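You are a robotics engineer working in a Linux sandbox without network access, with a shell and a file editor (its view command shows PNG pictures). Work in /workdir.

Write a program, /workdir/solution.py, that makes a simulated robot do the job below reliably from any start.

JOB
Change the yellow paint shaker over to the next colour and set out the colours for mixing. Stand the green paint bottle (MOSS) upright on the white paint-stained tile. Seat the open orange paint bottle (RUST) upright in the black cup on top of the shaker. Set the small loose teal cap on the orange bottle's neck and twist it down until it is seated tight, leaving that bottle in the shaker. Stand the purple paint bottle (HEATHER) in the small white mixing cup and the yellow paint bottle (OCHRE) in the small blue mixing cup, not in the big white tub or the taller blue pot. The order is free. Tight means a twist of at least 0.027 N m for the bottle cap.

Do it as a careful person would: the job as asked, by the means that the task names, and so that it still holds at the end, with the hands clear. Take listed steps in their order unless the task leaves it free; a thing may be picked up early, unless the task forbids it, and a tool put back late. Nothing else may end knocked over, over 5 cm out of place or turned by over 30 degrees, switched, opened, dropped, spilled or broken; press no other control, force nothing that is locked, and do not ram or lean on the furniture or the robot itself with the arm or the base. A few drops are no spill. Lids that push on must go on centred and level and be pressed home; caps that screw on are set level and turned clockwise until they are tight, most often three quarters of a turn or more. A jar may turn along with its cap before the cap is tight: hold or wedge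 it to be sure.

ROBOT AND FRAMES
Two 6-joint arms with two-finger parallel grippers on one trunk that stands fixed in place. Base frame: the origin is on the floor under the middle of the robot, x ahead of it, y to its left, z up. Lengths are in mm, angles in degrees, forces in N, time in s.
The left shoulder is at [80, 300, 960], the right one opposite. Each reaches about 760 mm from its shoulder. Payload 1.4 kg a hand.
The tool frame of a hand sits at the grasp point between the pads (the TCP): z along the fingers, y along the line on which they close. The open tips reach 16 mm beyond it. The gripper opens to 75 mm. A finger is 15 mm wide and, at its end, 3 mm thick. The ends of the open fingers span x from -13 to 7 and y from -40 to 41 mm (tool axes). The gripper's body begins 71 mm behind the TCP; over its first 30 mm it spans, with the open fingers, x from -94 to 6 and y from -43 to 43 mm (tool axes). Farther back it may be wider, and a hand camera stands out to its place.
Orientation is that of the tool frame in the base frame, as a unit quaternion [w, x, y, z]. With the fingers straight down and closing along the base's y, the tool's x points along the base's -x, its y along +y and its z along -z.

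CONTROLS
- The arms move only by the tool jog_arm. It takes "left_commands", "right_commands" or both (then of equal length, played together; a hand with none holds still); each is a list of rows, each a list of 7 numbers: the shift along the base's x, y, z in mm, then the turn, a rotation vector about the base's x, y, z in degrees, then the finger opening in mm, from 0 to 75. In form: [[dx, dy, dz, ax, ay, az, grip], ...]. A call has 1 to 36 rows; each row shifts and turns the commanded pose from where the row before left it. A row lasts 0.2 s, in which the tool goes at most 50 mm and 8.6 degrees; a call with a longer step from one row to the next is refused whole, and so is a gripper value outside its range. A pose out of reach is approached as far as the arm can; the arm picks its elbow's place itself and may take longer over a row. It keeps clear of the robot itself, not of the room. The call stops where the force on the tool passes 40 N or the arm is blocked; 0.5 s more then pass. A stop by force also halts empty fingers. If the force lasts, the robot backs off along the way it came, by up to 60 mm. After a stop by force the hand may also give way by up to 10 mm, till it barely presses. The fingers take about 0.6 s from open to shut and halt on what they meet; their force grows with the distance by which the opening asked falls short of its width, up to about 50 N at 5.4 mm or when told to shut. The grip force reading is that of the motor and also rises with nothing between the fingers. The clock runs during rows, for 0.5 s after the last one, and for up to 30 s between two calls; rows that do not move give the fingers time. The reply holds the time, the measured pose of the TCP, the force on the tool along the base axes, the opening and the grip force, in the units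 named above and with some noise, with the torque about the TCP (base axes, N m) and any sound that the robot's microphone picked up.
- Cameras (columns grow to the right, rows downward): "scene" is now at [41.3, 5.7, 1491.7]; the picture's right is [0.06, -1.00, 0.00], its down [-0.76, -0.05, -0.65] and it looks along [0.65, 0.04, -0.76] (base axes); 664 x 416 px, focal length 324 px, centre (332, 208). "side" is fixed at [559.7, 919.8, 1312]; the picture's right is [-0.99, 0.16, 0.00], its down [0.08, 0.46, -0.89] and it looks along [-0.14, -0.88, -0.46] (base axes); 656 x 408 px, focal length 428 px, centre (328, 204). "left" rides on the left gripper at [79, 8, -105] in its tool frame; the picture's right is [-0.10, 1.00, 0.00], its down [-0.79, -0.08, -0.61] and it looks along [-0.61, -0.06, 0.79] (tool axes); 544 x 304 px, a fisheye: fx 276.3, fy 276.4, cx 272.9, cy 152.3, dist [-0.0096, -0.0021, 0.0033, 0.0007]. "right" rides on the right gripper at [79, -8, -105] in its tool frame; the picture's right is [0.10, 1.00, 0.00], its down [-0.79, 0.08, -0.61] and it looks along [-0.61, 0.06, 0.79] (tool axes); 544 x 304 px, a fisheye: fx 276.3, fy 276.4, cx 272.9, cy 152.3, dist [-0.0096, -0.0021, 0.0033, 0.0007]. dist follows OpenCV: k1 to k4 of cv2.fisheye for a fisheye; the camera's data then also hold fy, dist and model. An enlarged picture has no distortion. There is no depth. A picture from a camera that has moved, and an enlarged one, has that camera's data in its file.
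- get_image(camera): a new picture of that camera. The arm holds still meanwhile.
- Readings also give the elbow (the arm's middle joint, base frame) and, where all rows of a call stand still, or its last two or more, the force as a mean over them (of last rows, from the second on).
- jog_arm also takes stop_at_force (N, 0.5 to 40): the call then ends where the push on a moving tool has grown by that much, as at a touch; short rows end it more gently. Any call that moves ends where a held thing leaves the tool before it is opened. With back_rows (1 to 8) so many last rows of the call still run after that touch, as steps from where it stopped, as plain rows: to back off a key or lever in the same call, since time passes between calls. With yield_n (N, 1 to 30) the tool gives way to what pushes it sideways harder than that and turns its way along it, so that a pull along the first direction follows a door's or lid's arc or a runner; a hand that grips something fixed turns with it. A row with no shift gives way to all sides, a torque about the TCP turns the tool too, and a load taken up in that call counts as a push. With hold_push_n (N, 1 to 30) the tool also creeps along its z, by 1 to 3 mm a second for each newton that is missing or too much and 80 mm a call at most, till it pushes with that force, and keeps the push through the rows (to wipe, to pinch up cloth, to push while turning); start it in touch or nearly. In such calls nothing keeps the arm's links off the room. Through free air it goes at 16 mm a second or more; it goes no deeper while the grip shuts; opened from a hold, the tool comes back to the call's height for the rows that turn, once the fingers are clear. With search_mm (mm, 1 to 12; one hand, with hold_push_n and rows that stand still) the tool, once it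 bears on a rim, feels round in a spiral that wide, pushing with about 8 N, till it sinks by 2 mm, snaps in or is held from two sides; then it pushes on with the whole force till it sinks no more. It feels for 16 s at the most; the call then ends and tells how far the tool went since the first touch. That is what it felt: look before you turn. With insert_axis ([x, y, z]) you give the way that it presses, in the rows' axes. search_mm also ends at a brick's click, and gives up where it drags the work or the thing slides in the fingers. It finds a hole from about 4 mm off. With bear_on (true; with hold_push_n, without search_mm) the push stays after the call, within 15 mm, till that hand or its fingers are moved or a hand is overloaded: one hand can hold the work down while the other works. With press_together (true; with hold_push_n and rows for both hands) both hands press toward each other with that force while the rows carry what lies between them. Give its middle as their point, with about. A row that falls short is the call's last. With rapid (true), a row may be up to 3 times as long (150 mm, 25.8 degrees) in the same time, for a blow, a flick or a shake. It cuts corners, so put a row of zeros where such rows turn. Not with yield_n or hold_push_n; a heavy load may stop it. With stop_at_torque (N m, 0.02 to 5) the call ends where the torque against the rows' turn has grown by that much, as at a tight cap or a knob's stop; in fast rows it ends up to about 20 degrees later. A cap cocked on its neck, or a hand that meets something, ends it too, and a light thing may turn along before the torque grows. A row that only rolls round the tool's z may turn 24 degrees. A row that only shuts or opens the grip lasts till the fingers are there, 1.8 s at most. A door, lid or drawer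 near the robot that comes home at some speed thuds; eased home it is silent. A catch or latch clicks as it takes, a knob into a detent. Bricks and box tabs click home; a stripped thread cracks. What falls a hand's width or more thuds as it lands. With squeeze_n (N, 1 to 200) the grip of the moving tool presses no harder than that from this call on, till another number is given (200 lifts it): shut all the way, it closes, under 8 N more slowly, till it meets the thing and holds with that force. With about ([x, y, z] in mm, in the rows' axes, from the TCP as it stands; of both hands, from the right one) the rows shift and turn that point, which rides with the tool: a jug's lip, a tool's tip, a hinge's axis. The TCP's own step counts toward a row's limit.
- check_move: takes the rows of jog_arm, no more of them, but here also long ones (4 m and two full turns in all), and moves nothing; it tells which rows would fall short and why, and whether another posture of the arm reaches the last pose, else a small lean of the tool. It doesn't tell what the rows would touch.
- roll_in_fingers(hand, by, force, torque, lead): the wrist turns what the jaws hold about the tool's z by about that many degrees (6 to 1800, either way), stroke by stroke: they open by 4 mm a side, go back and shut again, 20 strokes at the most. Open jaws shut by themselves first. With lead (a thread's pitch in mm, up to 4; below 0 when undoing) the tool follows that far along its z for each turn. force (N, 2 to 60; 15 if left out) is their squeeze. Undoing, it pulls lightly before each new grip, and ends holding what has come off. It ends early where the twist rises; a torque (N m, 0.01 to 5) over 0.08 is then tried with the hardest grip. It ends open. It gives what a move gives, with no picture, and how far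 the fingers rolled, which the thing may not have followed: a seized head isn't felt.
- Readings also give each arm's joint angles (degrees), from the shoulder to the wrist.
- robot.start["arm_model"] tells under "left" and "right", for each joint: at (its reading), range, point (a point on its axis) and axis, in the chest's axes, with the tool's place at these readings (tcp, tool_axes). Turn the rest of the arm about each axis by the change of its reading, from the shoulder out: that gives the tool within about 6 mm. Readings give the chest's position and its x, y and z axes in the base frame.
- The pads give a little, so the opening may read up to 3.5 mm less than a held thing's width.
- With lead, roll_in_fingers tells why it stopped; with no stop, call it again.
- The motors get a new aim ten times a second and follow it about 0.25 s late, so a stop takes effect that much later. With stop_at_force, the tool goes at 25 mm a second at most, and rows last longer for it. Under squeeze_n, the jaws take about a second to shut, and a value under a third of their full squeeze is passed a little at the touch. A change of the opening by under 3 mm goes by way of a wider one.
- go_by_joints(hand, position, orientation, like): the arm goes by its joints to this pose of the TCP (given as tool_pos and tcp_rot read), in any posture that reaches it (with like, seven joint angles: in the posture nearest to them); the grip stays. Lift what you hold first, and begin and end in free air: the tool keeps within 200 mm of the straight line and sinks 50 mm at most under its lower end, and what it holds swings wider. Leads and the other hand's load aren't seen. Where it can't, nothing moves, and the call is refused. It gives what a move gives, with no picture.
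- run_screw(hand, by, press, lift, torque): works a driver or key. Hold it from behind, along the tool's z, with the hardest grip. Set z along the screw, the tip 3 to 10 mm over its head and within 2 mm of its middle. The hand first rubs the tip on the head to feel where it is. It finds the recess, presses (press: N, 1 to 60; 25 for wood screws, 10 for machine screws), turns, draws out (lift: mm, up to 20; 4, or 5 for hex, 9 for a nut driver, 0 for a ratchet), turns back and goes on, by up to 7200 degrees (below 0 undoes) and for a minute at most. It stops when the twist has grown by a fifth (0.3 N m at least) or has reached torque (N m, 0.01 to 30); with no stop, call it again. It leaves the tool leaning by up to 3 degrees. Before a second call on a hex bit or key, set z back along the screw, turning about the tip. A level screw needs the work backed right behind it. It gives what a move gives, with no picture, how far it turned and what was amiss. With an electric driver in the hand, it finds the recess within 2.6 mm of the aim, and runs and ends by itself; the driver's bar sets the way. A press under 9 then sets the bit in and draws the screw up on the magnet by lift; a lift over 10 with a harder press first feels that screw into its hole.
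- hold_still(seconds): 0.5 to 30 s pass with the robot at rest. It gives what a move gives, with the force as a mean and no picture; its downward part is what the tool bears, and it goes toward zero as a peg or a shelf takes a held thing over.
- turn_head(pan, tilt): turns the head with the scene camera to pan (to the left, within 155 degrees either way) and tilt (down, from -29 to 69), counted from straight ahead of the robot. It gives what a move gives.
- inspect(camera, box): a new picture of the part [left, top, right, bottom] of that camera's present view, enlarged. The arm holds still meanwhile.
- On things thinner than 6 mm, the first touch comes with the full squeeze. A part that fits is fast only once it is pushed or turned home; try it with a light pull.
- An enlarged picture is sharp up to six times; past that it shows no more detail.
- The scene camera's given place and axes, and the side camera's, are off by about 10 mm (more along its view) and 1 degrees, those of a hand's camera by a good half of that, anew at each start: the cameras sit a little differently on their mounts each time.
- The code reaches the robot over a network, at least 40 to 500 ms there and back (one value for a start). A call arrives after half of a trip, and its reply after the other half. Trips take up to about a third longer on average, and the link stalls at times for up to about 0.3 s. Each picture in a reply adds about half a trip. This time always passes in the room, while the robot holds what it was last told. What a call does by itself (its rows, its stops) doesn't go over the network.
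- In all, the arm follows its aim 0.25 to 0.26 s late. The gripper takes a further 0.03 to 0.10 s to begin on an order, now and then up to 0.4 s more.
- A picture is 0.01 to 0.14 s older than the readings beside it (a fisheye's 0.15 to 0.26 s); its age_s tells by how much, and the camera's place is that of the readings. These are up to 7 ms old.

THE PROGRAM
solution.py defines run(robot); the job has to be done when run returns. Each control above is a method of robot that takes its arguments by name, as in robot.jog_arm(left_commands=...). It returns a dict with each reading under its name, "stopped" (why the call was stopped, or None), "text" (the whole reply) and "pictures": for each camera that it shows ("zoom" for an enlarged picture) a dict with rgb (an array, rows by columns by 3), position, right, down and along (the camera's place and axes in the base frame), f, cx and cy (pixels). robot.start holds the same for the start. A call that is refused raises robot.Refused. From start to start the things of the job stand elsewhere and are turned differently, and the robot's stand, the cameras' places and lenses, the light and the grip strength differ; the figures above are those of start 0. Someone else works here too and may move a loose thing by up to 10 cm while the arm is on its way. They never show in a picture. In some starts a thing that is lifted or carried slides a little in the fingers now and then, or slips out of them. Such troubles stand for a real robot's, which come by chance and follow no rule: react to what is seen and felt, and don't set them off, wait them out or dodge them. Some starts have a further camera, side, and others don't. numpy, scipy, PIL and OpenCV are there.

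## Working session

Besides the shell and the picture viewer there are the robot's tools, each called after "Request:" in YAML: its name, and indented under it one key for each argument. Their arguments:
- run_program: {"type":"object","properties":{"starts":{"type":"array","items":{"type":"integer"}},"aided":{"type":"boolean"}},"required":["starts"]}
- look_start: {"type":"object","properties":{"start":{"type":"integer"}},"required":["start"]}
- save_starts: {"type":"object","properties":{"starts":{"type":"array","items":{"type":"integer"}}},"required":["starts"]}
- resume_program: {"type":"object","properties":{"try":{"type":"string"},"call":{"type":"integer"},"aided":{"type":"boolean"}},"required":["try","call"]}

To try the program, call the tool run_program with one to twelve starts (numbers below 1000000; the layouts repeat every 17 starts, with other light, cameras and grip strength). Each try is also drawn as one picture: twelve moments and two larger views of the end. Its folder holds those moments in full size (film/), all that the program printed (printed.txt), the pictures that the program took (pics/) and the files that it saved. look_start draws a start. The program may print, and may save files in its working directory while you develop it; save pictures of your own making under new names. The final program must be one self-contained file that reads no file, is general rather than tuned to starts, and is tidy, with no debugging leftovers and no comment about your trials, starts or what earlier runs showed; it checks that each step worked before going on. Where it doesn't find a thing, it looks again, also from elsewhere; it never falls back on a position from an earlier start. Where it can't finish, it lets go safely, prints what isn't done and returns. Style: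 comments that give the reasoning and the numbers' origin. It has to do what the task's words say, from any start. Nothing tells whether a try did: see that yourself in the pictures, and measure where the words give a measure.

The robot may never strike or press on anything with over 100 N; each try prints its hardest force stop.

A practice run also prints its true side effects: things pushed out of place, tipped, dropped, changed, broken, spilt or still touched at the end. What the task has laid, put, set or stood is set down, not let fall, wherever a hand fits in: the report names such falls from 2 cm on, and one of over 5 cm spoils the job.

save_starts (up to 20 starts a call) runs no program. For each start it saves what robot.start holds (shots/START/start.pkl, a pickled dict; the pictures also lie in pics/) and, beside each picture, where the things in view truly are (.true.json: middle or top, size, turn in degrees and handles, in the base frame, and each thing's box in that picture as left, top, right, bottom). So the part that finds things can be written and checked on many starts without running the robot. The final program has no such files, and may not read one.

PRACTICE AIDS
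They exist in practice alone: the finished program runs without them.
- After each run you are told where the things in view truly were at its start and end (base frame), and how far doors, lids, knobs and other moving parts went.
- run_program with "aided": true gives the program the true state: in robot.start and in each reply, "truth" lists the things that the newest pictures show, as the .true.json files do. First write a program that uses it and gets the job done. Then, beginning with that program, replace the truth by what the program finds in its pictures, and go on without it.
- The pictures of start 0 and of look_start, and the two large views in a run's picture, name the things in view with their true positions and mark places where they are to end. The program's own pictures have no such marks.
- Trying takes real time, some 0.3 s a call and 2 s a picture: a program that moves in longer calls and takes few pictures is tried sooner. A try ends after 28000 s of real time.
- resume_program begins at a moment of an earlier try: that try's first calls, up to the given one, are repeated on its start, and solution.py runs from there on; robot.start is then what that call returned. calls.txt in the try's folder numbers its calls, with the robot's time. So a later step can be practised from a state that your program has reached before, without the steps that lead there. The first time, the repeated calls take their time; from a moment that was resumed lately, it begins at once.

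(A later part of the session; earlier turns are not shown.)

```bash
cd /workdir; cat src/c_shapes.py
```

```text
# ---------------------------------------------------------------- shapes

class Shape:
    """A thing turned on a lathe: nodes of (height, radius, colour up to the next node).

    The nodes run from the middle of the foot, up the outside, to the axis again.
    """

    # Likeness plus agreement (see below): the true things come to 1.3 or more in good light,
    # the best look-alikes on the bench to 0.95.
    CONVINCING = 1.05

    def __init__(self, *nodes, hollow=False):
        self.nodes, self.hollow = nodes, hollow
        self.z, self.r = np.array([node[:2] for node in nodes], float).T
        self.colours = np.array([COLOUR_NAMES.index(node[2]) for node in nodes[:-1]])
        self.normals = unit(np.c_[np.diff(self.z), -np.diff(self.r)])  # (outward, up)
        self.lengths = np.hypot(np.diff(self.z), np.diff(self.r))
        self.height, self.radius = self.z.max(), self.r.max()
        self.middle, self.size = UP * self.height / 2, np.hypot(self.height / 2, self.radius)
        self.skin, self.cloud = self.sample(self.radius / 4), self.sample(4.0)[0]

    def raised(self, by):
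        return [(z + by, *rest) for z, *rest in self.nodes[1:]]

    def spots(self, k, along, angles):
        """Points on the k-th band, at a fraction along it and an angle round the axis."""
        along, angles = np.broadcast_arrays(along, angles)
        z, r = (v[k] + along.ravel() * (v[k + 1] - v[k]) for v in (self.z, self.r))
        return np.c_[r * np.cos(angles.ravel()), r * np.sin(angles.ravel()), z]

    def sample(self, step):
        """Evenly spread points of the surface, with their normals and colours."""
        points, bands = [], []
        for k, length in enumerate(self.lengths):
            for along in evenly(length / step):
                radius = self.r[k] + along * (self.r[k + 1] - self.r[k])
                points.append(self.spots(k, along, 2 * np.pi * evenly(2 * np.pi * radius / step)))
                bands += [k] * len(points[-1])
        points, normals = np.vstack(points), self.normals[bands]
        return points, np.c_[unit(points[:, :2]) * normals[:, :1], normals[:, 1]], self.colours[bands]

    def hides(self, points, eye):
        """Whether the shape stands between each point and the eye."""
        sight = unit(eye - points)
        start = np.maximum(1.0, ((self.middle - points) * sight).sum(1, keepdims=True) - self.size)
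        steps = start + np.arange(0, 2 * self.size, 0.5)
        probes = points[:, None] + sight[:, None] * steps[..., None]
        top = self.z.argmax() + 1
        depth = np.interp(probes[..., 2], self.z[1:top], self.r[1:top], -1, -1) - np.hypot(*probes.T[:2]).T
        return ((depth > 0.1) & (depth < (1.2 if self.hollow else np.inf))).any(1)

    def face(self, eye):
        """The skin's points that an eye sees, their colours and their shares of the sight."""
        points, normals, colours = self.skin
        share = (normals * unit(eye - points)).sum(1)
        seen = share > 0.3
        seen[seen] = ~self.hides(points[seen], eye)
        return points[seen], colours[seen], share[seen]

    def edges(self, eye):
        """The outline and the borders between colours that an eye sees.

        Returns points, directions along the edge, and the colours to the edge's
        left and right as the eye sees it (-1 for whatever lies behind).
        """
        heading, distance = np.arctan2(eye[1], eye[0]), np.hypot(*eye[:2])
        outward, up = self.normals.T
        # A band faces the eye within this angle of the heading, or beyond it on a cup's inside.
        cosine = (self.r[:-1] - up * (eye[2] - self.z[:-1]) / (outward + 1e-9)) / distance
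        limit, step, found = np.arccos(np.clip(cosine, -1, 1)), np.sqrt(self.radius) / 3, []

        def faces(k, angles):
            return (np.abs(angles) < limit[k]) == (outward[k] >= 0)

        for k, length in enumerate(self.lengths):
            for side in (-1, 1) if abs(cosine[k]) < 1 and outward[k] > 0 else ():
                along = evenly(length / step)
                points, onward = (self.spots(k, along + d, heading + side * limit[k]) for d in (0, side))
                found.append((points, unit(onward - points), [self.colours[k], -1]))
            if k > 0:
                angles = 2 * np.pi * (evenly(2 * np.pi * self.r[k] / step) - 0.5)
                sides = np.where([faces(k, angles), faces(k - 1, angles)], self.colours[[k, k - 1], None], -1).T
                border = sides[:, 0] != sides[:, 1]
                points, sides = self.spots(k, 0, heading + angles[border]), sides[border]
                found.append((points, np.cross(UP, points) / self.r[k], sides))
        points, directions = (np.vstack([part[i] for part in found]) for i in (0, 1))
        sides = np.vstack([np.broadcast_to(part[2], (len(part[0]), 2)) for part in found])
        seen = ~self.hides(points, eye)
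        return points[seen], directions[seen], sides[seen]


class Tile:
    """The square tile; it answers the same questions as a Shape."""

    height, radius, size = 7.0, 49.5, 71.0
    middle, cloud = UP * height / 2, around(50, 5) + height * UP
    CONVINCING = 1.35  # a corner of the white wall comes to 1.27

    def hides(self, points, eye):
        return np.zeros(len(points), bool)

    def face(self, eye):
        points = self.cloud[np.abs(self.cloud[:, :2]).max(1) == 45]  # the stains lie farther in
        return points, np.full(len(points), COLOUR_NAMES.index("white")), np.ones(len(points))

    def edges(self, eye):
        points, directions = [], []
        for outward in np.array([[1, 0, 0], [0, 1, 0], [-1, 0, 0], [0, -1, 0]]):
            middle = self.radius * outward + self.height * UP * (eye @ outward < self.radius)
            directions += [np.cross(UP, outward)] * 19
            points += [middle + along * directions[-1] for along in np.linspace(-45, 45, 19)]
        return np.array(points), np.array(directions), np.tile([COLOUR_NAMES.index("white"), -1], (len(points), 1))


def evenly(count):
    """The middles of about `count` equal parts of 0..1."""
    count = max(1, round(count))
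    return (np.arange(count) + 0.5) / count


# The profiles are measured in side-on pictures from a calibrated hand camera.
CAP = Shape((0, 0, "teal"), (0, 8.6, "teal"), (9.6, 8.65, "teal"), (13.5, 5.5, "teal"), (21.9, 4.15, "teal"),
            (21.9, 0))
CAP_SEAT = 51.0  # the height of a tight cap's rim over the bottle's foot
THREAD_PITCH = 2.0  # a loose cap stands that much higher, and is tight after one turn
SHAKER = Shape((0, 0, "black"), (0, 50, "black"), (2.8, 49.9, "yellow"), (34.5, 47.1, "yellow"), (56, 30.2, "yellow"),
               (56, 17.3, "black"), (60, 17.7, "black"), (71.3, 20.8, "black"), (73.2, 18.8, "black"), (73.2, 0))
SHAKER_FLOOR, CUP_FLOOR = 66.0, 3.0


def bottle_shape(colour, capped):
    body = [(0, 0, colour), (0, 11, colour), (1.5, 12.2, colour), (3.5, 12.5, "white"), (6.5, 12.6, colour),
            (10, 12.7, "white"), (18.2, 12.7, "black"), (21.3, 12.4, colour), (41.3, 12.3, "white"),
            (45, 12.15, "white"), (48.7, 10.3, "white")]
    nozzle = [(50.5, 6.5, "white"), (55.3, 6.6, "white"), (55.3, 3.9, "white"), (68.6, 1.5, "white"), (68.6, 0)]
    return Shape(*body, *(CAP.raised(CAP_SEAT) if capped else nozzle))


def cup_shape(colour):
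    return Shape((0, 0, colour), (0, 18.4, colour), (42.3, 23.8, colour), (42.3, 22.7, colour),
                 (CUP_FLOOR, 17.4, colour), (CUP_FLOOR, 0), hollow=True)


def resting(shape, heading, tilt):
    """The pose of a shape that leans by `tilt` toward `heading` and rests on the level of the origin."""
    rotation = turn([0, 0, heading]) @ turn([0, tilt, 0])
    return make_pose(-UP * min(0, (shape.cloud @ rotation[2]).min()), rotation)


class Solid:
    """A convex part of the robot."""

    def __init__(self, corners):
        corners = np.array(corners, float)
        self.middle = corners.mean(0)
        self.size = np.linalg.norm(corners - self.middle, axis=1).max()
        self.planes = np.unique(ConvexHull(corners).equations.round(5), axis=0)
        on = np.abs(self.heights(corners)) < 0.01
        self.rim = np.vstack([np.linspace(corners[a], corners[b], 2 + int(np.linalg.norm(corners[a] - corners[b]) / 8))
                              for a, b in combinations(range(len(corners)), 2) if (on[a] & on[b]).sum() >= 2])

    @classmethod
    def box(cls, *spans):
        return cls(list(product(*spans)))

    def heights(self, points):
        return points @ self.planes[:, :3].T + self.planes[:, 3]

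    def distances(self, points):
        """Never more than the true distances; below zero inside."""
        return self.heights(points).max(-1)

    def hides(self, points, eye):
        """Whether the line from each point to the eye is, somewhere, behind all the faces."""
        near, far = self.heights(points), self.heights(eye)
        crossing = near / (near - far + 1e-9)
        enters = np.where(near >= far, crossing, 0).max(-1, initial=0.01)
        return (enters < np.where(near < far, crossing, 1).min(-1, initial=0.9)) & (far.max() > 20)


# ---------------------------------------------------------------- finding shapes in pictures

def edge_probes(shape, pose, view, screens=()):
    """The edges that the view should show: points, pixels, pixels a mm to their right, colours."""
    points, directions, sides = shape.edges(seen_from(pose, view.eye))
    seen = view.shows(transform(pose, points), screens)
    placed = transform(pose, points[seen])
    pixels = view.project(placed)
    along = unit(view.project(transform(pose, (points + 0.1 * directions)[seen])) - pixels)
    scale = view.f / seen_from(view.pose, placed)[:, 2:]
    return points[seen], pixels, along[:, ::-1] * [-1, 1] * scale, sides[seen]


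def share_in_sight(shape, pose, view, screens=()):
    points, _, share = shape.face(seen_from(pose, view.eye))
    return share @ view.shows(transform(pose, points), screens) / share.sum()


def likeness(shape, pose, view, shifts=np.zeros((1, 3)), screens=()):
    """For each shift of the pose, up to 1: the shape's colours are there, and end where it ends."""
    points, colours, share = shape.face(seen_from(pose, view.eye))
    points = transform(pose, points)
    share = share * view.shows(points, screens) / share.sum()
    rim, _, right, sides = edge_probes(shape, pose, view, screens)
    outline = (sides < 0).any(1)
    if share.sum() < 0.15 or outline.sum() < 8:
        return np.zeros(len(shifts))
    inside = (view.colours_at(view.project(points + shifts[:, None])) == colours) @ share / share.sum()
    beyond = view.project(transform(pose, rim) + shifts[:, None]) + right * np.where(sides[:, 1:] < 0, 3, -3)
    return inside - 0.7 * (view.colours_at(beyond) == sides.max(1))[:, outline].mean(1)


def find_edges(shape, pose, view, reach, screens=(), by_colour=True):
    """Seek each edge up to `reach` mm to its sides.

    Returns what edge_probes does, but for the colours: how far to the right the edge was found, or NaN.
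    """
    points, pixels, right, sides = edge_probes(shape, pose, view, screens)
    if len(points) == 0:
        return points, pixels, right, np.zeros(0)
    step = np.clip(0.4 / np.linalg.norm(right, axis=1).mean(), 0.05, 0.3)
    aside = round(2.5 / step)  # gloss discolours the last millimetre or two before an outline
    across = np.arange(-round(reach / step) - aside, round(reach / step) + aside + 1) * step
    lines = (pixels[:, None] + right[:, None] * across[:, None]).astype(np.float32)
    rgb = np.exp(cv2.remap(view.tones, lines, None, cv2.INTER_LINEAR))
    strength = np.linalg.norm(gaussian_filter1d(rgb, 2, axis=1, order=1), axis=2)
    strength *= (strength >= np.roll(strength, 1, 1)) & (strength >= np.roll(strength, -1, 1))
    strength, colours = strength[:, aside:-aside], view.colours_at(lines)
    for side, sign in ((sides[:, :1], 1), (sides[:, 1:], -1)) if by_colour else ():
        count = np.cumsum(colours == side, axis=1)  # each colour must be on its own side
        excess = sign * (2 * count[:, aside:-aside] - count[:, :-2 * aside] - count[:, 2 * aside:]) / aside
        strength *= np.where(side < 0, 1, np.clip(4 * excess - 0.6, 0, 1))
    return points, pixels, right, np.where(strength.max(1) > 0.8, across[aside + strength.argmax(1)], np.nan)


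def agreement(shape, pose, views, screens=()):
    """The share of the shape's edges that the pictures show within 0.6 mm; by chance under a third."""
    misses = np.concatenate([find_edges(shape, pose, view, 2.0, screens, False)[3] for view in views])
    return (np.abs(misses) < 0.65).sum() / max(len(misses), 20)


def fit_shape(shape, pose, views, spread, frame=None, reaches=(5, 3, 1.5, 1), screens=()):
    """Move a pose until the shape's edges lie on those in the views.

    `spread` tells how far it may be off, as shifts and turns in the axes of `frame`. From afar
    the colours tell the edges apart; within 1 mm any edge will do, also one in deep shade.
    """
    frame = make_pose(transform(pose, shape.middle)) if frame is None else frame
    free = np.flatnonzero(spread)
    local = np.linalg.inv(frame) @ pose

    def moved(x):
        return frame @ nudge(x @ np.eye(6)[free]) @ local

    def residuals(x):
        misses = np.concatenate([
            ((view.project(transform(moved(x), points)) - pixels) * right).sum(1) / (right ** 2).sum(1) - found
            for view, (points, pixels, right, found) in zip(views, edges)])
        return misses[np.isfinite(misses)] / 0.2  # mm by which an edge and the profiles are uncertain

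    for reach in reaches:
        edges = [find_edges(shape, pose, view, reach, screens, reach > 1) for view in views]
        if sum(np.isfinite(found).sum() for *_, found in edges) < 10:
            break
        pose = moved(solve(residuals, np.array(spread, float)[free], 6, 1.5 * reach)[0])
    return pose


def search(shape, colour, view, places, rotation, screens=()):
    """The likeliest of many places for a shape of mainly this colour: each a likeness and a pose."""
    spine = np.linspace(0, shape.height, 6)[:, None] * rotation[:, 2]
    pixels = view.project(places[:, None] + spine)
    places = places[(view.contains(pixels) & (view.colours_at(pixels) == COLOUR_NAMES.index(colour))).any(1)]
    # Within a hand's width a shape looks much the same, so its outline is worked out once.
    plots = (places - places.min(0, initial=np.inf)) // max(80, 3 * shape.radius) @ [1, 100, 0]
    for plot in np.unique(plots):
        near = places[plots == plot]
        scores = likeness(shape, make_pose(near.mean(0), rotation), view, near - near.mean(0), screens)
        yield scores.max(), make_pose(near[scores.argmax()], rotation)
```

```bash
cd /workdir; cat src/d_arm.py src/e_rig.py
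```

```text
# ---------------------------------------------------------------- arms

class Arm:
    """One arm: its kinematics as read and as they truly are, and its motion."""

    JOINTS = [0, 1, 3, 4, 5, 6]  # the readings' third joint is a dummy
    # Measured by laying hand pictures over the grain map: the gears' play to
    # either side, and the wrist's sag when the hand sticks out level.
    PLAY = np.array([0.15, 0.04, 0.01, 0.02, 0.05, 0.03])
    WRIST_SAG = 0.6
    # Measured by moving single joints: how far each comes to rest behind its aim.
    TRAIL = np.array([0.22, 0.68, 0.30, 0.25, 0.30, 0.25])
    # How far the six joint zeros, the camera's mount and the shoulder's mount may be off.
    ERROR_SPREAD = np.r_[2, 1, 0.4, 2.5, 2.5, 2.5, 6, 6, 8, 0.5, 0.5, 0.5, 1, 1.5, 2, 0.3, 1, 0.1]

    # The hand's parts in tool axes, carved from its outlines in head pictures. A finger
    # is a wedge, given from its inner face outward.
    TIP = 16
    FINGER = np.vstack([grid([6.5, -6.5], [0, 3], [TIP]), (6.5, 27, -48), grid([-94], [0, 27], [-52]),
                        grid([6.5, -94], [0, 27], [-68])])
    FINGERS = {1: Solid(FINGER), -1: Solid(FINGER * [1, -1, 1])}
    HAND = [Solid.box((-94, 6), (-43, 43), (-108, -62)), Solid.box((-76, -12), (-32, 32), (-200, -108)),
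            Solid.box((-14, 70), (-14, 14), (-130, -114)), Solid.box((68, 103), (-24, 24), (-138, -104))]
    WRIST, FOREARM = Solid.box((-40, 40), (-40, 40), (-35, 110)), Solid.box((-260, 35), (-40, 40), (-70, 35))

    def __init__(self, rig, side):
        self.rig, self.side = rig, side
        self.outward = 1 if side == "left" else -1
        start = rig.robot.start
        model = start["arm_model"][side]
        at, self.limits, points, axes = (np.array(model[k], float)[self.JOINTS]
                                         for k in ("at", "range", "point", "axis"))
        # The links, each in its own axes; with all of them level the tool points down.
        points = np.vstack([points, model["tcp"]]) + start["chest position"]
        points[4] = points[5] = points[5] + axes[5] * ((points[4] - points[5]) @ axes[5])
        self.shoulder = points[0]
        self.links = [r.T @ (b - a) for r, a, b in zip(self.link_axes(at), points, points[1:])]
        self.mount = np.linalg.inv(self.read_pose(at)) @ told_pose(start["pictures"][side])
        self.error = np.zeros(len(self.ERROR_SPREAD))
        self.slack, self.drift = np.zeros(6), np.zeros(3)
        self.angles = at
        self.note(start)
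        self.aim, self.opening = self.angles.copy(), 75.0
        self.twist_stop = False  # whether the last move ended on a torque that was asked for
        self.load = self.grasp = None  # the thing held, and its pose in the tool frame

    # -- kinematics

    def link_axes(self, q):
        def about(axis, angle):
            return turn(np.multiply.outer(angle, np.eye(3)[axis]))

        q = np.moveaxis(np.asarray(q), -1, 0)
        swing = about(2, -self.outward * q[0])
        wrist = swing @ about(1, q[1] + q[2] + q[3] - 180)
        lean = wrist @ about(0, self.outward * (q[4] - 90))
        return [swing, swing @ about(1, q[1]), swing @ about(1, q[1] + q[2] - 90), wrist, lean,
                lean @ about(2, self.outward * q[5]) @ hand_axes(0, 0)]

    def link_poses(self, q):
        """Each link's axes at its far end; the last is the tool."""
        place, poses = self.shoulder, []
        for axes, link in zip(self.link_axes(q), self.links):
            place = place + axes @ link
            poses.append(make_pose(place, axes))
        return poses

    def read_pose(self, q):
        """The tool pose that the robot would report at these joint angles."""
        return self.link_poses(q)[-1]

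    def read_angles(self, pose):
        """The inverse of read_pose with the elbow up; NaN out of reach."""
        axes = pose[..., :3, :3]
        wrist = pose[..., :3, 3] - axes @ self.links[5] - self.shoulder
        swing = np.degrees(np.arctan2(wrist[..., 1], wrist[..., 0]))
        m = turn(np.multiply.outer(-swing, UP)) @ axes @ hand_axes(0, 0)
        pitch = np.arctan2(m[..., 0, 2], m[..., 2, 2])
        lean, roll = -np.arcsin(m[..., 1, 2]), np.arctan2(m[..., 1, 0], m[..., 1, 1])
        # In the arm's plane a vector is z + i x, so that a joint multiplies by exp(i angle).
        base, upper, fore, short = (link[2] + 1j * link[0] for link in self.links[:4])
        span = wrist[..., 2] + 1j * np.hypot(wrist[..., 0], wrist[..., 1]) - base - short * np.exp(1j * pitch)
        cosine = (abs(span) ** 2 - abs(upper) ** 2 - abs(fore) ** 2) / (2 * abs(upper * fore))
        elbow = np.arccos(np.where(abs(cosine) <= 1, cosine, np.nan)) - np.angle(fore / upper)
        with np.errstate(invalid="ignore"):
            lift = np.angle(span / (upper + fore * np.exp(1j * elbow)))
        lift, elbow, pitch, lean, roll = np.degrees([lift, elbow, pitch, lean, roll])
        return np.stack([-self.outward * swing, lift, elbow + 90, pitch - lift - elbow + 90,
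                         self.outward * lean + 90, self.outward * roll], -1)

    def sag(self, q):
        """The two wrist joints give under the hand's weight."""
        sag = np.zeros_like(q)
        pitch, lean = np.radians(180 - q[..., 1:4].sum(-1)), np.radians(q[..., 4] - 90)
        sag[..., 3] = self.WRIST_SAG * np.sin(pitch)
        sag[..., 4] = -self.WRIST_SAG * np.sin(lean) * np.cos(pitch)
        return sag

    def stand(self, error):
        return make_pose(self.shoulder) @ nudge(error[12:]) @ make_pose(-self.shoulder)

    def modelled_pose(self, q, error):
        return self.stand(error) @ self.read_pose(q + error[:6] + self.sag(q))

    def camera_mount(self, error):
        return shifted(turned_about(self.mount, self.mount[:3, 3], error[9:12]), error[6:9])

    def pose_at(self, q):
        return shifted(self.modelled_pose(q, self.error), self.drift)

    @property
    def pose(self):
        """Where the tool truly is."""
        return self.pose_at(self.angles + self.slack)

    def angles_for(self, pose):
        """The joint angles, play aside, that truly bring the tool to a pose."""
        pose = np.linalg.inv(self.stand(self.error)) @ shifted(pose, -self.drift)
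        q = self.read_angles(pose) - self.error[:6]
        return q - self.sag(q - self.sag(q))

    def parts(self, q=None, gap=None):
        """The fingers, hand, wrist and forearm, each with its true pose, as they stand or would."""
        q, gap = self.angles + self.slack if q is None else q, self.gap if gap is None else gap
        stand = shifted(self.stand(self.error), self.drift)
        *_, forearm, wrist, _, tool = stand @ self.link_poses(q + self.error[:6] + self.sag(q))
        return ([(finger, tool @ make_pose([0, side * gap / 2, 0])) for side, finger in self.FINGERS.items()]
                + [(solid, tool) for solid in self.HAND] + [(self.WRIST, wrist), (self.FOREARM, forearm)])

    def leeway(self, q):
        """Degrees to the nearest joint limit; a straight elbow counts as one."""
        straight = 90 - np.degrees(np.arctan2(self.links[2][0], self.links[2][2]))
        room = np.minimum(q - self.limits[:, 0], self.limits[:, 1] - q).min(-1)
        return np.nan_to_num(np.minimum(room, (q[..., 2] - straight - 12) / 1.5), nan=-99)

    # -- motion

    def note(self, reply):
        """Take in new readings. The angles come in tenths of a degree, too coarse
        at arm's length, so they are trimmed to agree with the tool's position."""
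        q = np.array(reply[self.side + "_joint angles"], float)[self.JOINTS]
        miss = reply[self.side + "_tool_pos"] - self.read_pose(q)[:3, 3]
        self.pass_through(q + np.linalg.pinv(self.jacobian(q)[:3], 0.03) @ miss)
        self.gap = reply[self.side + "_finger_gap"]
        self.force = np.array(reply[self.side + "_force"])

    def pass_through(self, q):
        """A link follows its motor only once the gear's play is taken up."""
        self.slack = np.clip(self.slack - (q - self.angles), -self.PLAY, self.PLAY)
        self.angles = q

    def jacobian(self, q):
        """The tool's shift and turn for a degree of each joint."""
        here, moved = self.read_pose(q), self.read_pose(q + 0.01 * np.eye(6))
        return np.c_[moved[:, :3, 3] - here[:3, 3], turn_vector(moved[:, :3, :3] @ here[:3, :3].T)].T / 0.01

    def send(self, aims, **options):
        """Play a list of joint aims, one to a row."""
        for k in range(0, len(aims), 36):
            poses = self.read_pose(np.vstack([self.aim, aims[k:k + 36]]))
            turns = turn_vector(poses[1:, :3, :3] @ poses[:-1, :3, :3].transpose(0, 2, 1))
            rows = np.c_[np.diff(poses[:, :3, 3], axis=0), turns, np.full(len(turns), self.opening)]
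            reply = self.rig.call("jog_arm", **{self.side + "_commands": rows.tolist()}, **options)
            self.aim = np.array(aims[k:k + 36][-1])
            short = np.linalg.norm(poses[-1, :3, 3] - reply[self.side + "_tool_pos"])
            self.twist_stop = "torque grew" in (reply["stopped"] or "")
            if reply["stopped"] or short > 16:  # friction alone leaves up to a centimetre
                self.aim = self.angles.copy()
                if self.twist_stop:
                    return
                raise Setback(f"the {self.side} arm {reply['stopped'] or 'fell short'}")

    def rows_along(self, path, step):
        """Cut a path through joint angles into rows of `step` mm, slower at both ends."""
        path = np.array(path)
        fine = np.vstack([np.linspace(a, b, 20, endpoint=False) for a, b in zip(path, path[1:])] + [path[-1]])
        poses = self.read_pose(fine)
        shifts = np.linalg.norm(np.diff(poses[:, :3, 3], axis=0), axis=1)
        turns = np.linalg.norm(turn_vector(poses[1:, :3, :3] @ poses[:-1, :3, :3].transpose(0, 2, 1)), axis=1)
        rows = np.r_[0, np.cumsum(np.maximum(shifts / step, turns / 6.5) + 1e-9)]
        speed = np.ones(int(np.ceil(rows[-1])) + 2)
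        speed[0], speed[-2:] = 0.5, (0.7, 0.3)
        marks = np.cumsum(speed) / speed.sum() * rows[-1]
        return np.array([np.interp(marks, rows, joint) for joint in fine.T]).T

    def follow(self, path, step=30.0):
        self.play(self.rows_along([self.angles + self.slack, *path], step))

    def play(self, rows, **options):
        """Go through joint angles, one to a row, each joint aimed ahead by what it trails."""
        start = self.angles + self.slack
        lead = np.clip((self.aim - self.angles) / self.TRAIL, -1, 1)
        slack, aims = self.slack, []
        for row, move in zip(rows, np.diff(np.vstack([start, rows]), axis=0)):
            lead = np.clip(lead + move / 0.1, -1, 1)
            slack = np.clip(slack - move / 0.1 * self.PLAY, -self.PLAY, self.PLAY)
            aims.append(row - slack + lead * self.TRAIL)
        for row in rows[:-3]:
            self.pass_through(row)
        self.send(aims, **options)

    def line_to(self, goal, start=None):
        """Joint angles along the straight line to a pose."""
        start = self.pose if start is None else start
        shift = goal[:3, 3] - start[:3, 3]
        swing = turn_vector(goal[:3, :3] @ start[:3, :3].T)
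        count = 2 + int(max(np.linalg.norm(shift) / 12, np.linalg.norm(swing) / 6))
        part = np.linspace(0, 1, count)[1:, None]
        return self.angles_for(make_pose(start[:3, 3] + part * shift, turn(part * swing) @ start[:3, :3]))

    def glide(self, goal, step=10.0):
        path = self.line_to(goal)
        if self.leeway(path).min() < 0.5:
            raise Setback(f"the {self.side} arm cannot reach along that line")
        self.follow(path, step)

    def settle(self, goal, within=(0.8, 1.2), tries=10):
        """Trim the tool's place until it is `within` (sideways, in height) of the goal.

        The joints stick and then jump by 0.1 to 0.4 degrees, so only those that have
        something to gain are moved, and one that stays stuck is urged more each time.
        """
        urge = np.zeros(6)
        for k in range(tries + 1):
            pose = self.pose
            miss = np.r_[goal[:3, 3] - pose[:3, 3], turn_vector(goal[:3, :3] @ pose[:3, :3].T)]
            if np.hypot(*miss[:2]) < within[0] and abs(miss[2]) < within[1] and np.abs(miss[3:]).max() < 1.2:
                return True
            if k == tries:
                return False
            weight = 1 / np.array([within[0], within[0], within[1], 0.9, 0.9, 0.9])
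            move = fewest_joints(self.jacobian(self.angles) * weight[:, None], miss * weight)
            way, before = np.sign(move), self.angles
            urge = np.where(urge * way > 0, urge, 0)
            slack = np.where(way == 0, self.slack, -way * self.PLAY)
            aim = before + move + self.slack - slack + 0.75 * way * self.TRAIL + urge
            self.send([np.where(way == 0, before + 0.5 * (self.aim - before), aim)])
            urge = np.where(np.abs(self.angles - before) < 0.4 * np.abs(move), urge + 0.12 * way, urge)

    def set_jaws(self, opening, squeeze=200):
        self.opening = opening
        self.send([self.aim] * 2, squeeze_n=squeeze)


def fewest_joints(jacobian, miss):
    """The joint moves that best remove a miss, when each joint moved adds its own scatter."""
    best, best_cost = None, np.inf
    for choice in range(1, 64):
        used = (choice >> np.arange(6)) % 2 == 1
        part = jacobian[:, used]
        move = np.zeros(6)
        move[used] = np.linalg.solve(part.T @ part + 0.05 * np.eye(used.sum()), part.T @ miss)
        cost = ((jacobian @ move - miss) ** 2).sum() + ((0.1 * part) ** 2).sum()
        if cost < best_cost:
            best, best_cost = move, cost
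    return best


# ---------------------------------------------------------------- the robot as a whole

class Rig:
    """Both arms and the cameras, calibrated against the bench."""

    FINGERTIP = np.array([5.5, 39.5, 16.0])  # the open tip's corner nearest the hand camera
    WIDE_BOX = [102.0, 52.0, 442.0, 252.0]  # 74 degrees of a hand camera: both tips and the bench
    WOOD_RGB = np.array([180.0, 140.0, 100.0])  # the bench in neutral light

    def __init__(self, robot):
        self.robot = robot
        self.arms = [Arm(self, "left"), Arm(self, "right")]
        self.left, self.right = self.arms
        self.head_error = np.zeros(6)
        self.gains = {}
        self.map = self.bench_area = self.whole_scene = None

    def call(self, control, **arguments):
        try:
            reply = getattr(self.robot, control)(**arguments)
        except self.robot.Refused as refusal:
            raise Setback(f"the robot refused {control}: {refusal}") from None
        for arm in self.arms:
            if arm.side + "_tool_pos" in reply:
                arm.note(reply)
        return reply

    def enlarge(self, camera, box):
        reply = self.robot.inspect(camera=camera, box=[float(edge) for edge in box])
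        view = View(reply["pictures"]["zoom"], camera)
        view.gain = self.gains.get(camera, view.gain)
        view.screens = [part for arm in self.arms for part in arm.parts()]
        return view

    def head_view(self, box):
        view = self.enlarge("scene", box)
        view.pose = view.told @ nudge(self.head_error)
        return view

    def turn_head(self, pan, tilt):
        self.call("turn_head", pan=pan, tilt=tilt)
        self.call("hold_still", seconds=0.5)
        rows, columns = self.robot.start["pictures"]["scene"]["rgb"].shape[:2]
        self.whole_scene = self.head_view([0, 0, columns, rows])

    def survey(self, span=(-560, 640)):
        """The part of the bench that the arms reach, stitched from fourfold enlargements."""
        whole = self.whole_scene
        size = np.array(whole.rgb.shape[1::-1])
        corners = whole.project([[x, y, BENCH] for x in (270, 950) for y in span])
        low, high = np.clip(corners.min(0), 0, size).round(), np.clip(corners.max(0), 0, size).round()
        tile = size // 4
        counts = np.ceil((high - low) / (tile - 2)).astype(int)
        return stitch([self.head_view([u, v, u + tile[0], v + tile[1]])
                       for v in np.linspace(low[1], high[1] - tile[1], counts[1]).round()
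                       for u in np.linspace(low[0], high[0] - tile[0], counts[0]).round()])

    def head_close_up(self, point, radius):
        whole = self.whole_scene
        size = np.array(whole.rgb.shape[1::-1])
        # More than sixfold shows no more detail.
        half = size / 2 * max(1 / 6, 2 * radius * whole.f / np.linalg.norm(point - whole.eye) / size[1])
        middle = np.clip(whole.project(point), half, size - half)
        return self.head_view([*(middle - half), *(middle + half)])

    def hand_picture(self, arm, box):
        view = self.enlarge(arm.side, box)
        arm.pass_through(arm.read_angles(view.told @ np.linalg.inv(arm.mount)))
        view.pose = arm.pose @ arm.camera_mount(arm.error)
        return view

    def hand_view(self, arm):
        """A wide picture from a hand; where it shows enough grain it also trims the arm's pose."""
        view = self.hand_picture(arm, self.WIDE_BOX)
        before = arm.pose[:3, 3]
        if self.map.register(view, before, (0.6, 0.08), (8, 3)):
            miss = (view.pose @ np.linalg.inv(arm.camera_mount(arm.error)))[:3, 3] - before
            swing = arm.jacobian(arm.angles)[:3, 0]
            arm.slack[0] = np.clip(arm.slack[0] + miss @ swing / (swing @ swing), -arm.PLAY[0], arm.PLAY[0])
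            arm.drift = arm.drift + before + miss - arm.pose[:3, 3]
            trace("reg", arm.side, miss, arm.drift)
        else:
            trace("reg failed", arm.side)
        return view

    def hand_close_up(self, arm, point, radius):
        lens = self.robot.start["pictures"][arm.side]
        local = transform(np.linalg.inv(arm.pose @ arm.camera_mount(arm.error)), point)
        # A fisheye's radius grows with the angle; its small distortion doesn't matter for aiming.
        off_axis = np.arctan2(np.hypot(*local[:2]), local[2])
        middle = [lens["cx"], lens["cy"]] + lens["f"] * off_axis * unit(local[:2])
        half = min(140, lens["f"] * radius / np.linalg.norm(local))
        middle = np.clip(middle, half, np.array(lens["rgb"].shape[1::-1]) - half)
        return self.hand_picture(arm, [*(middle - half), *(middle + half)])

    # -- calibration

    def rest_angles(self, arm):
        """Swung out to the side, beside the bench and out of the head's view."""
        return arm.read_angles(make_pose([120, 560 * arm.outward, BENCH + 215], hand_axes(70 * arm.outward, 10)))

    def at_rest(self, arm):
        return np.abs(arm.angles - self.rest_angles(arm)).max() < 4

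    def swing_aside(self, arm):
        """From wherever it is, lift a hand over all the paint things and take it to its rest."""
        pose = arm.read_pose(arm.angles)
        rise = max(0, BENCH + 200 - pose[2, 3])
        # The wrist can point straight down only low or near, so the hand draws back as it rises.
        back = unit((arm.shoulder - pose[:3, 3]) * [1, 1, 0])
        high = arm.read_angles(shifted(pose, rise * (UP + 0.6 * back)))
        arm.follow([np.clip(high, *arm.limits.T), self.rest_angles(arm)])

    def lookouts(self, arm):
        """Lead a hand over its half of the bench, halting for pictures, and back to its rest."""
        # Distance, swing inward, height, then the hand's own yaw and pitch: varied, so
        # that each joint's error shows by itself, and 50 mm above the loaded shaker.
        for far, swing, high, yaw, pitch in ((370, -10, 190, 0, 5), (420, -5, 200, 50, 30),
                                             (560, 5, 215, 0, 50), (440, 15, 195, -50, 30),
                                             (400, 25, 250, 0, 25), (430, 30, 190, 55, 25),
                                             (550, 42, 200, -10, 42), (450, 38, 190, -40, 25)):
            heading = -swing * arm.outward
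            place = arm.shoulder * [1, 1, 0] + turn([0, 0, heading]) @ [far, 0, BENCH + high]
            arm.follow([arm.read_angles(make_pose(place, hand_axes(heading - yaw * arm.outward, pitch)))], 40)
            yield
        arm.follow([self.rest_angles(arm)], 40)

    def further_views(self):
        """Views from elsewhere: of the bench's far left end, and from the hands of what the head cannot see."""
        self.turn_head(40, 45)
        view = self.survey((500, 1000))
        self.turn_head(0, 50)
        yield view
        for arm in self.arms:
            yield from [self.hand_view(arm) for _ in self.lookouts(arm)]

    def calibrate(self):
        """Find the true poses of the head camera and the arms. Returns a survey of the bench."""
        self.turn_head(0, 50)
        survey = self.survey()
        self.map = GrainMap(survey)
        shots, tips = [], {}
        for arm in self.arms:
            views = []
            for _ in self.lookouts(arm):
                view = self.hand_picture(arm, self.WIDE_BOX)
                views.append(view)
                # Until the head's tilt is known the map is a little warped, so no pose fits it closely.
                matches = self.map.register(view, view.eye, (20, 5), (50, 8, 3), 10)
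                if matches:
                    shots.append((arm, arm.angles + arm.slack, view.pose, matches))
            tips[arm] = self.fingertips(arm, views)
            trace("calibration shots", arm.side, sum(shot[0] is arm for shot in shots))
            if sum(shot[0] is arm for shot in shots) < 4:
                raise Setback(f"the {arm.side} hand's camera does not recognise the bench")
            self.gains[arm.side] = self.white_balance(views)
        self.gains["scene"] = self.white_balance([survey])
        self.fit_errors(shots, tips)
        for view in (survey, self.whole_scene):
            view.pose, view.gain = view.told @ nudge(self.head_error), self.gains["scene"]
        # Only the bench's own grain lines up from two viewpoints; that of the floor does not.
        rays = seen_from(self.map.camera, np.vstack([places for *_, (_, places, _) in shots]))
        self.bench_area = Delaunay(meet_level(survey.pose, rays, BENCH)[:, :2])
        self.map = GrainMap(survey)
        return survey

    def white_balance(self, views):
        """Gains that give the bench's wood the same colour in every camera and light."""
        points, samples = self.map.points[::8, ::8][self.map.wood[::8, ::8]], []
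        for view in views:
            pixels = view.project(points)
            u, v = pixels[view.contains(pixels)].astype(int).T
            samples.append(view.rgb[v, u])
        samples = np.vstack(samples).astype(float)
        samples = samples[samples[:, 0] > 0.6 * np.percentile(samples[:, 0], 80)]  # not the fingers
        return self.WOOD_RGB / np.median(samples, axis=0)

    def fingertips(self, arm, views):
        """Rays to both open fingertips: the points of what is dark in all pictures."""
        brightest = np.sort([view.rgb[..., 0] for view in views], axis=0)[-2]
        brightest = cv2.resize(brightest, None, fx=4, fy=4, interpolation=cv2.INTER_CUBIC)
        view, rays = views[0], []
        for side in (-1, 1):
            tip = transform(np.linalg.inv(arm.mount), self.FINGERTIP * [1, side, 1])
            corner = (4 * (view.centre + view.f * tip[:2] / tip[2] - 70)).astype(int)
            window = brightest[corner[1]:corner[1] + 600, corner[0]:corner[0] + 560]
            _, dark = cv2.threshold(window, 0, 1, cv2.THRESH_BINARY_INV | cv2.THRESH_OTSU)
            _, labels, stats, _ = cv2.connectedComponentsWithStats(dark)
            finger = np.argwhere(labels == 1 + stats[1:, cv2.CC_STAT_AREA].argmax())[:, ::-1]
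            finger = (finger + corner + 0.5) / 4 - 0.5
            along = finger @ unit(arm.mount[2, :2])
            rays.append(view.rays(finger[along > along.max() - 1].mean(0))[:2])
        return np.array(rays)

    def fit_errors(self, shots, tips):
        """One least-squares fit of the head's and both arms' errors to all that was seen."""
        head, terms = self.map.camera, []
        for arm, q, camera, (rays, places, weights) in shots:
            # The arm model is good to 0.3 mm and 0.05 degrees. That error is common to all
            # of a picture's matches, so it is whitened out rather than counted for each.
            misfit = grain_misfit(camera, rays, places, weights).ravel()
            common = np.array([grain_misfit(camera @ nudge(step), rays, places, weights).ravel() - misfit
                               for step in np.diag([0.3] * 3 + [0.05] * 3)]).T
            basis, sizes, _ = np.linalg.svd(common, full_matrices=False)
            terms.append((arm, q, rays, transform(np.linalg.inv(head), places), places[:, 2], weights,
                          basis, 1 - 1 / np.sqrt(1 + sizes ** 2)))

        def split(x):
            return dict(zip(self.arms, x[6:].reshape(2, -1)))

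        def residuals(x):
            errors, parts = split(x), []
            mounts = {arm: arm.camera_mount(errors[arm]) for arm in self.arms}
            for arm, q, rays, head_rays, heights, weights, basis, shrink in terms:
                places = meet_level(head @ nudge(x), head_rays, heights)
                r = grain_misfit(arm.modelled_pose(q, errors[arm]) @ mounts[arm], rays, places, weights).ravel()
                parts.append(r - basis @ (shrink * (r @ basis)))
            for arm in self.arms:
                local = transform(np.linalg.inv(mounts[arm]), self.FINGERTIP * [[1, -1, 1], [1, 1, 1]])
                parts.append((local[:, :2] / local[:, 2:] - tips[arm]).ravel() / 0.0015)
            return np.concatenate(parts)

        x, sd = solve(residuals, np.r_[10, 10, 20, 1, 1, 1, Arm.ERROR_SPREAD, Arm.ERROR_SPREAD], 5, 6.0)
        self.head_error = x[:6]
        for arm, error in split(x).items():
            arm.error = error
            trace("calibrated", arm.side, error)
        trace("head", x[:6], "rms", residuals(x).std(), "tips", residuals(x)[-8:])
```

```bash
cd /workdir; cat src/f_scene.py src/g_planner.py
```

```text
# ---------------------------------------------------------------- the things and where they are

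# A way to hold a thing: the point of its axis at this height lies so deep between the
# fingertips, where the thing is so wide. A tip is 13 mm wide, so at a depth of 6.5 its
# corners reach 9 mm beyond that point: just short of a bottle's shoulder or of the bench.
Grip = namedtuple("Grip", "height depth width")
BODY_GRIPS = [Grip(34, 13, 25), Grip(34, 6.5, 25)]
NECK_GRIP = Grip(61, 6.5, 17.3)
CAP_GRIPS = [Grip(11.7, 6.5, 17.3), Grip(7.5, 3.5, 17.3)]


class Thing:
    """One of the job's things. Its pose is that of the middle of its foot; None if held or not found."""

    def __init__(self, name, colour, shape, floor=None, room=None, grips=(), fallen=()):
        self.name, self.colour, self.shape = name, colour, shape
        self.floor, self.room = floor, room  # how high, and how far off its axis, another thing stands on it
        self.grips, self.fallen = grips, fallen  # the latter: the tilts at which it lies after a fall
        self.pose = None

    @property
    def middle(self):
        return transform(self.pose, self.shape.middle)

    @property
    def seat(self):
        return self.pose @ make_pose(self.floor * UP)

    def bears(self, thing):
        if self.pose is None or thing.pose is None or self.floor is None:
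            return False
        foot = seen_from(self.seat, thing.pose[:3, 3])
        return np.hypot(*foot[:2]) < self.room and abs(foot[2]) < 6


class Scene:
    """What stands where on the bench, as last seen."""

    def __init__(self, rig):
        self.rig = rig
        self.shaker = Thing("shaker", "yellow", SHAKER, SHAKER_FLOOR, 7)
        self.tile = Thing("tile", "white", Tile(), Tile.height, 30)
        self.white_cup, self.blue_cup = (Thing(colour + " cup", colour, cup_shape(colour), CUP_FLOOR, 10)
                                         for colour in ("white", "blue"))
        self.green, self.purple, self.yellow = (
            Thing(colour + " bottle", colour, bottle_shape(colour, True), grips=[*BODY_GRIPS, NECK_GRIP], fallen=[90])
            for colour in ("green", "purple", "yellow"))
        self.orange = Thing("orange bottle", "orange", bottle_shape("orange", False), CAP_SEAT + THREAD_PITCH, 6,
                            BODY_GRIPS, [90])
        self.cap = Thing("cap", "teal", CAP, grips=CAP_GRIPS, fallen=[90, 110, 180])
        # Large things come first, so that no part of one is taken for a smaller thing.
        self.things = [self.shaker, self.tile, self.white_cup, self.blue_cup,
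                       self.green, self.purple, self.yellow, self.orange, self.cap]
        self.clutter = np.zeros((0, 3))

    def placed(self, *left_out):
        return [thing for thing in self.things if thing.pose is not None and thing not in left_out]

    def missing(self):
        held = [arm.load for arm in self.rig.arms]
        return [thing for thing in self.things if thing.pose is None and thing not in held]

    def screens(self, thing):
        return [(other.shape, other.pose) for other in self.placed(thing)]

    def blotted(self, view):
        """The view with the things already found painted over as bench."""
        bare = copy(view)
        bare.colours = view.colours.astype(np.uint8)
        for thing in self.placed():
            points = transform(thing.pose, thing.shape.cloud)
            if seen_from(view.pose, points)[:, 2].min() > 30:
                outline = cv2.convexHull(view.project(points).round().astype(np.int32))
                cv2.fillConvexPoly(bare.colours, outline, COLOUR_NAMES.index("wood"))
        return bare

    # -- single things

    def refit(self, thing, guess, views):
        """How well the pictures bear out the best pose within 8 mm of a guess, and that pose."""
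        shape, screens, shifts = thing.shape, self.screens(thing), around(8, 2)
        views = [view for view in views if share_in_sight(shape, guess, view, screens) > 0.25]
        if not views:
            return 0.0, None

        def evidence(pose):
            colours = np.mean([likeness(shape, pose, view, screens=screens) for view in views])
            return colours + agreement(shape, pose, views, screens)

        scores = sum(likeness(shape, guess, view, shifts, screens) for view in views)
        spin = 8 * (thing is self.tile or 45 < tilt_of(guess) < 135)
        pose = fit_shape(shape, shifted(guess, shifts[scores.argmax()]), views, [3, 3, 0, 0, 0, spin], screens=screens)
        options = [(evidence(pose), pose)]
        if thing.grips and options[0][0] < 1.6:  # it may lean, if that explains the pictures clearly better
            pose = fit_shape(shape, pose, views, [3, 3, 1.5, 8, 8, spin], screens=screens)
            options.append((evidence(pose) - 0.15, pose))
        return max(options, key=first)

    def confirm(self, thing, views):
        """Whether the thing is about where it was, which trims its pose; None if no view shows that place."""
        evidence, pose = self.refit(thing, thing.pose, views)
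        if pose is None:
            trace("confirm", thing.name, "out of sight")
            return None
        trace("confirm", thing.name, evidence, pose[:3, 3] - thing.pose[:3, 3], tilt_of(pose))
        if evidence >= thing.shape.CONVINCING:
            thing.pose = pose
        return bool(evidence >= thing.shape.CONVINCING)

    def must_see(self, thing, arm, with_head=True):
        """Look at a thing with the head, a hand or both; it is a setback if it is not where it was."""
        views = [self.rig.head_close_up(thing.middle, 70)] if with_head else []
        views += [self.rig.hand_view(arm)] if arm else []
        if not self.confirm(thing, views):
            self.seek(thing, views)
            raise Setback(f"the {thing.name} is not where it was")

    def guesses(self, thing, view, fallen):
        """The likeliest places of a thing in one view, standing or fallen: each a likeness and a pose."""
        shape, bare, found = thing.shape, self.blotted(view), []
        places = grid(np.arange(250, 900, 4), np.arange(-700, 1000, 4), [BENCH])
        if self.tile.pose is not None:
            on_tile = np.abs(seen_from(self.tile.pose, places)).max(1) < Tile.radius
            places[on_tile, 2] += Tile.height
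        headings = range(0, 360, 15) if fallen else range(0, 90, 9) if thing is self.tile else [0]
        for heading, tilt in product(headings, thing.fallen if fallen else [0]):
            pose = resting(shape, heading, tilt)
            found += search(shape, thing.colour, bare, places + pose[:3, 3], pose[:3, :3])
        for holder in self.placed(self.tile) if thing.grips else ():
            if holder.floor is not None:
                for heading, tilt in product(range(0, 360, 30), (10, 20)) if fallen else [(0, 0)]:
                    pose = holder.seat @ resting(shape, heading, tilt)
                    places = transform(pose, around(4, 2))
                    found += search(shape, thing.colour, view, places, pose[:3, :3], self.screens(thing))
        return [guess for guess in sorted(found, key=first)[-5:] if guess[0] > 0.25]

    def seek(self, thing, views):
        """Search the views for a thing wherever it may be."""
        thing.pose, options = None, [(thing.shape.CONVINCING, None)]
        for fallen in (False, True):
            # From one side a lying bottle may just pass for a standing one.
            if max(options, key=first)[0] < thing.shape.CONVINCING + 0.3:
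                options += [self.refit(thing, guess, views)
                            for view in views for _, guess in self.guesses(thing, view, fallen)]
        thing.pose = max(options, key=first)[1]
        trace("seek", thing.name, np.array([o[0] for o in options[1:]]), None if thing.pose is None else (thing.pose[:3, 3], round(tilt_of(thing.pose))))

    # -- the whole bench

    def update(self, view):
        """Check all things against a view of the bench, and seek those that are not where they were."""
        for thing in self.placed():
            if self.confirm(thing, [view]) is False:
                thing.pose = None
        # A thing that another partly hides may convince only once that other one is known.
        while missing := self.missing():
            for thing in missing:
                self.seek(thing, [view])
            if self.missing() == missing:
                break

    def map_clutter(self, survey):
        """Bound all else on the bench: it is no taller than the view is blocked above its foot."""
        blocked = ~np.isin(self.blotted(survey).colours, [COLOUR_NAMES.index("wood"), COLOUR_NAMES.index("mat")])
        # Stains, sticks, brushes and the fringes of known things are under 19 pixels (15 mm) wide.
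        blocked = cv2.morphologyEx(blocked.astype(np.uint8), cv2.MORPH_OPEN, np.ones((19, 19), np.uint8))
        cells, size = self.rig.map.points[::8, ::8], np.array(blocked.shape[::-1])
        solid = (self.rig.bench_area.find_simplex(cells[..., :2]) >= 0) & survey.shows(cells)
        layers = []
        for height in range(0, 320, 8):
            u, v = np.clip(survey.project(cells + height * UP), 0, size - 1).astype(int).transpose(2, 0, 1)
            solid = solid & (blocked[v, u] > 0)
            layers.append(solid)
        level, i, j = np.nonzero(layers & ~binary_erosion(layers))
        self.clutter = cells[i, j] + 8 * level[:, None] * UP


# ---------------------------------------------------------------- planning

BACK_OFF = 90  # a hand looks from so far back along its fingers, where it clears every bottle
JAW_ROOM = 15  # how much wider than a thing the jaws stand when they come and go


def backed(hand, by):
    return hand @ make_pose(-by * UP)


def grasp_for(grip, pitch):
    """A thing's pose in the tool frame, if it is upright in a hand of this pitch."""
    return np.linalg.inv(backed(make_pose(grip.height * UP, hand_axes(0, pitch)), Arm.TIP - grip.depth))


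def pinch(room, ample):
    """A cost that grows from 0 to 3 as ample room runs out."""
    return 3 * np.clip(1 - np.asarray(room) / ample, 0, 1) ** 2


class Planner:
    """Chooses grips, postures and routes for one arm that keep clear of all else."""

    # The front of the beam that carries the arms, measured in the side camera's picture.
    BEAM = grid([130, 175], np.arange(-450, 451, 15), [810, 842, 875])
    SPINS = make_pose(np.zeros(3), turn(np.outer(np.arange(0, 360, 10), UP)))
    FAR = 40.0  # gaps wider than this are not worked out

    def __init__(self, scene, arm, *ignored):
        self.arm, self.eye = arm, scene.rig.whole_scene.eye
        other, = (a for a in scene.rig.arms if a is not arm)
        self.points = np.vstack([
            scene.clutter, self.BEAM, arm.shoulder + grid([20, 55], [-40, 0, 40], np.arange(-40, 120, 20)),
            *(transform(thing.pose, thing.shape.cloud) for thing in scene.placed(*ignored)),
            *(transform(pose, solid.rim) for solid, pose in other.parts())])
        self.tree = KDTree(self.points)

    def room_for(self, shape, pose):
        """The gap between a shape and all but the bench."""
        return self.tree.query(transform(pose, shape.cloud), distance_upper_bound=self.FAR)[0].min(initial=self.FAR)

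    def gaps(self, q, opening):
        """The gap round each part of the arm. Fingers may come to 1.5 mm above the bench."""
        gaps = []
        for solid, pose in self.arm.parts(q, opening):
            near = self.points[self.tree.query_ball_point(transform(pose, solid.middle), solid.size + self.FAR)]
            low = transform(pose, solid.rim)[:, 2].min() - BENCH
            if solid in Arm.FINGERS.values():
                low = self.FAR * (low > 1.5)
            gaps.append(solid.distances(seen_from(pose, near)).min(initial=min(low, self.FAR)))
        return np.array(gaps)

    def cost(self, postures, opening, limit=np.inf):
        """What it costs in tight gaps to pass through these postures; infinite if one is under 3.5 mm."""
        gaps = self.FAR
        for q in postures:
            gaps = np.minimum(gaps, self.gaps(q, opening))
            if gaps.min() < 3.5 or pinch(gaps, 20).sum() >= limit:
                return np.inf
        return pinch(gaps, 20).sum()

    def best_stand(self, pose, grasp, opening, limit=np.inf):
        """Of the hand poses all round a thing's axis that hold it so, the cheapest: its cost and the pose."""
        arm, hands = self.arm, pose @ self.SPINS @ np.linalg.inv(grasp)
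        stations = [backed(hands, back) for back in (0, 30, 60, BACK_OFF)] + [shifted(hands, z * UP) for z in (30, 65)]
        postures = arm.angles_for(np.vstack(stations)).reshape(len(stations), -1, 6)
        leeway = arm.leeway(postures).min(0)
        # A straight wrist and level jaws are the most exact.
        costs = pinch(leeway, 15) + np.abs(postures[0, :, 4:] - [90, 0]).sum(1) / 200 + 4 * hands[:, 2, 1] ** 2
        best = limit, None
        for k in np.argsort(costs):
            if leeway[k] > 2.5 and costs[k] < best[0]:
                cost = costs[k] + self.cost(postures[:, k], opening, best[0] - costs[k])
                if cost < best[0]:  # the head should see past the hand, as a second witness
                    hidden = screened(transform(pose, around(20, 10)), self.eye, arm.parts(postures[4, k], opening))
                    best = min(best, (cost + 0.7 * hidden.mean(), hands[k]), key=first)
        return best

    def grasps(self, thing):
        """All ways to hold a thing, the handiest first: each a cost, a grip and a grasp."""
        options = []
        for (rank, grip), pitch in product(enumerate(thing.grips), np.arange(-75, 151, 7.5)):
            grasp = grasp_for(grip, pitch)
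            shut = transform(grasp, thing.shape.cloud) - [0, grip.width / 2, 0]
            if Arm.FINGERS[1].distances(shut).min() > -0.5:
                options.append((0.5 * rank + abs(pitch - 37.5) / 30, grip, grasp))
        return sorted(options, key=first)

    def free_height(self, shape, pose):
        """How far above this pose a shape can move sideways: 18 mm clear of the bench and of any rim."""
        return next((z for z in range(20, 120, 5) if self.room_for(shape, shifted(pose, z * UP)) >= 18), 120)

    def travel(self, end):
        """Swing to these joint angles, with the shoulder lifted no more than the way needs."""
        arm = self.arm

        def gaps(q):
            if arm.load is None:
                return self.gaps(q, arm.gap)
            shape, pose = arm.load.shape, arm.pose_at(q) @ arm.grasp
            low = transform(pose, shape.cloud)[:, 2].min() - BENCH
            return np.r_[self.gaps(q, arm.gap), self.room_for(shape, pose), low]

        start, lift = arm.angles + arm.slack, -np.eye(6)[1]
        if arm.leeway(end) < 0.5:
            raise Setback(f"the {arm.side} arm cannot reach that far")
        needed = np.minimum(np.minimum(gaps(start), gaps(end)) - 3, 25)
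        for rise, fall in sorted(product((0, 4, 8, 13, 20, 30), repeat=2), key=sum):
            path = [start, start + rise * lift, end + fall * lift, end]
            if all((gaps(q) >= needed).all() for q in arm.rows_along(path, 15)):
                trace("travel", arm.side, rise, fall, needed.min())
                for here, there in zip(path, path[1:]):
                    if np.abs(there - here).max() > 0.3:
                        arm.follow([there], 40 if arm.load is None else 25)
                return
        raise Setback(f"the {arm.side} arm finds no clear way")
```

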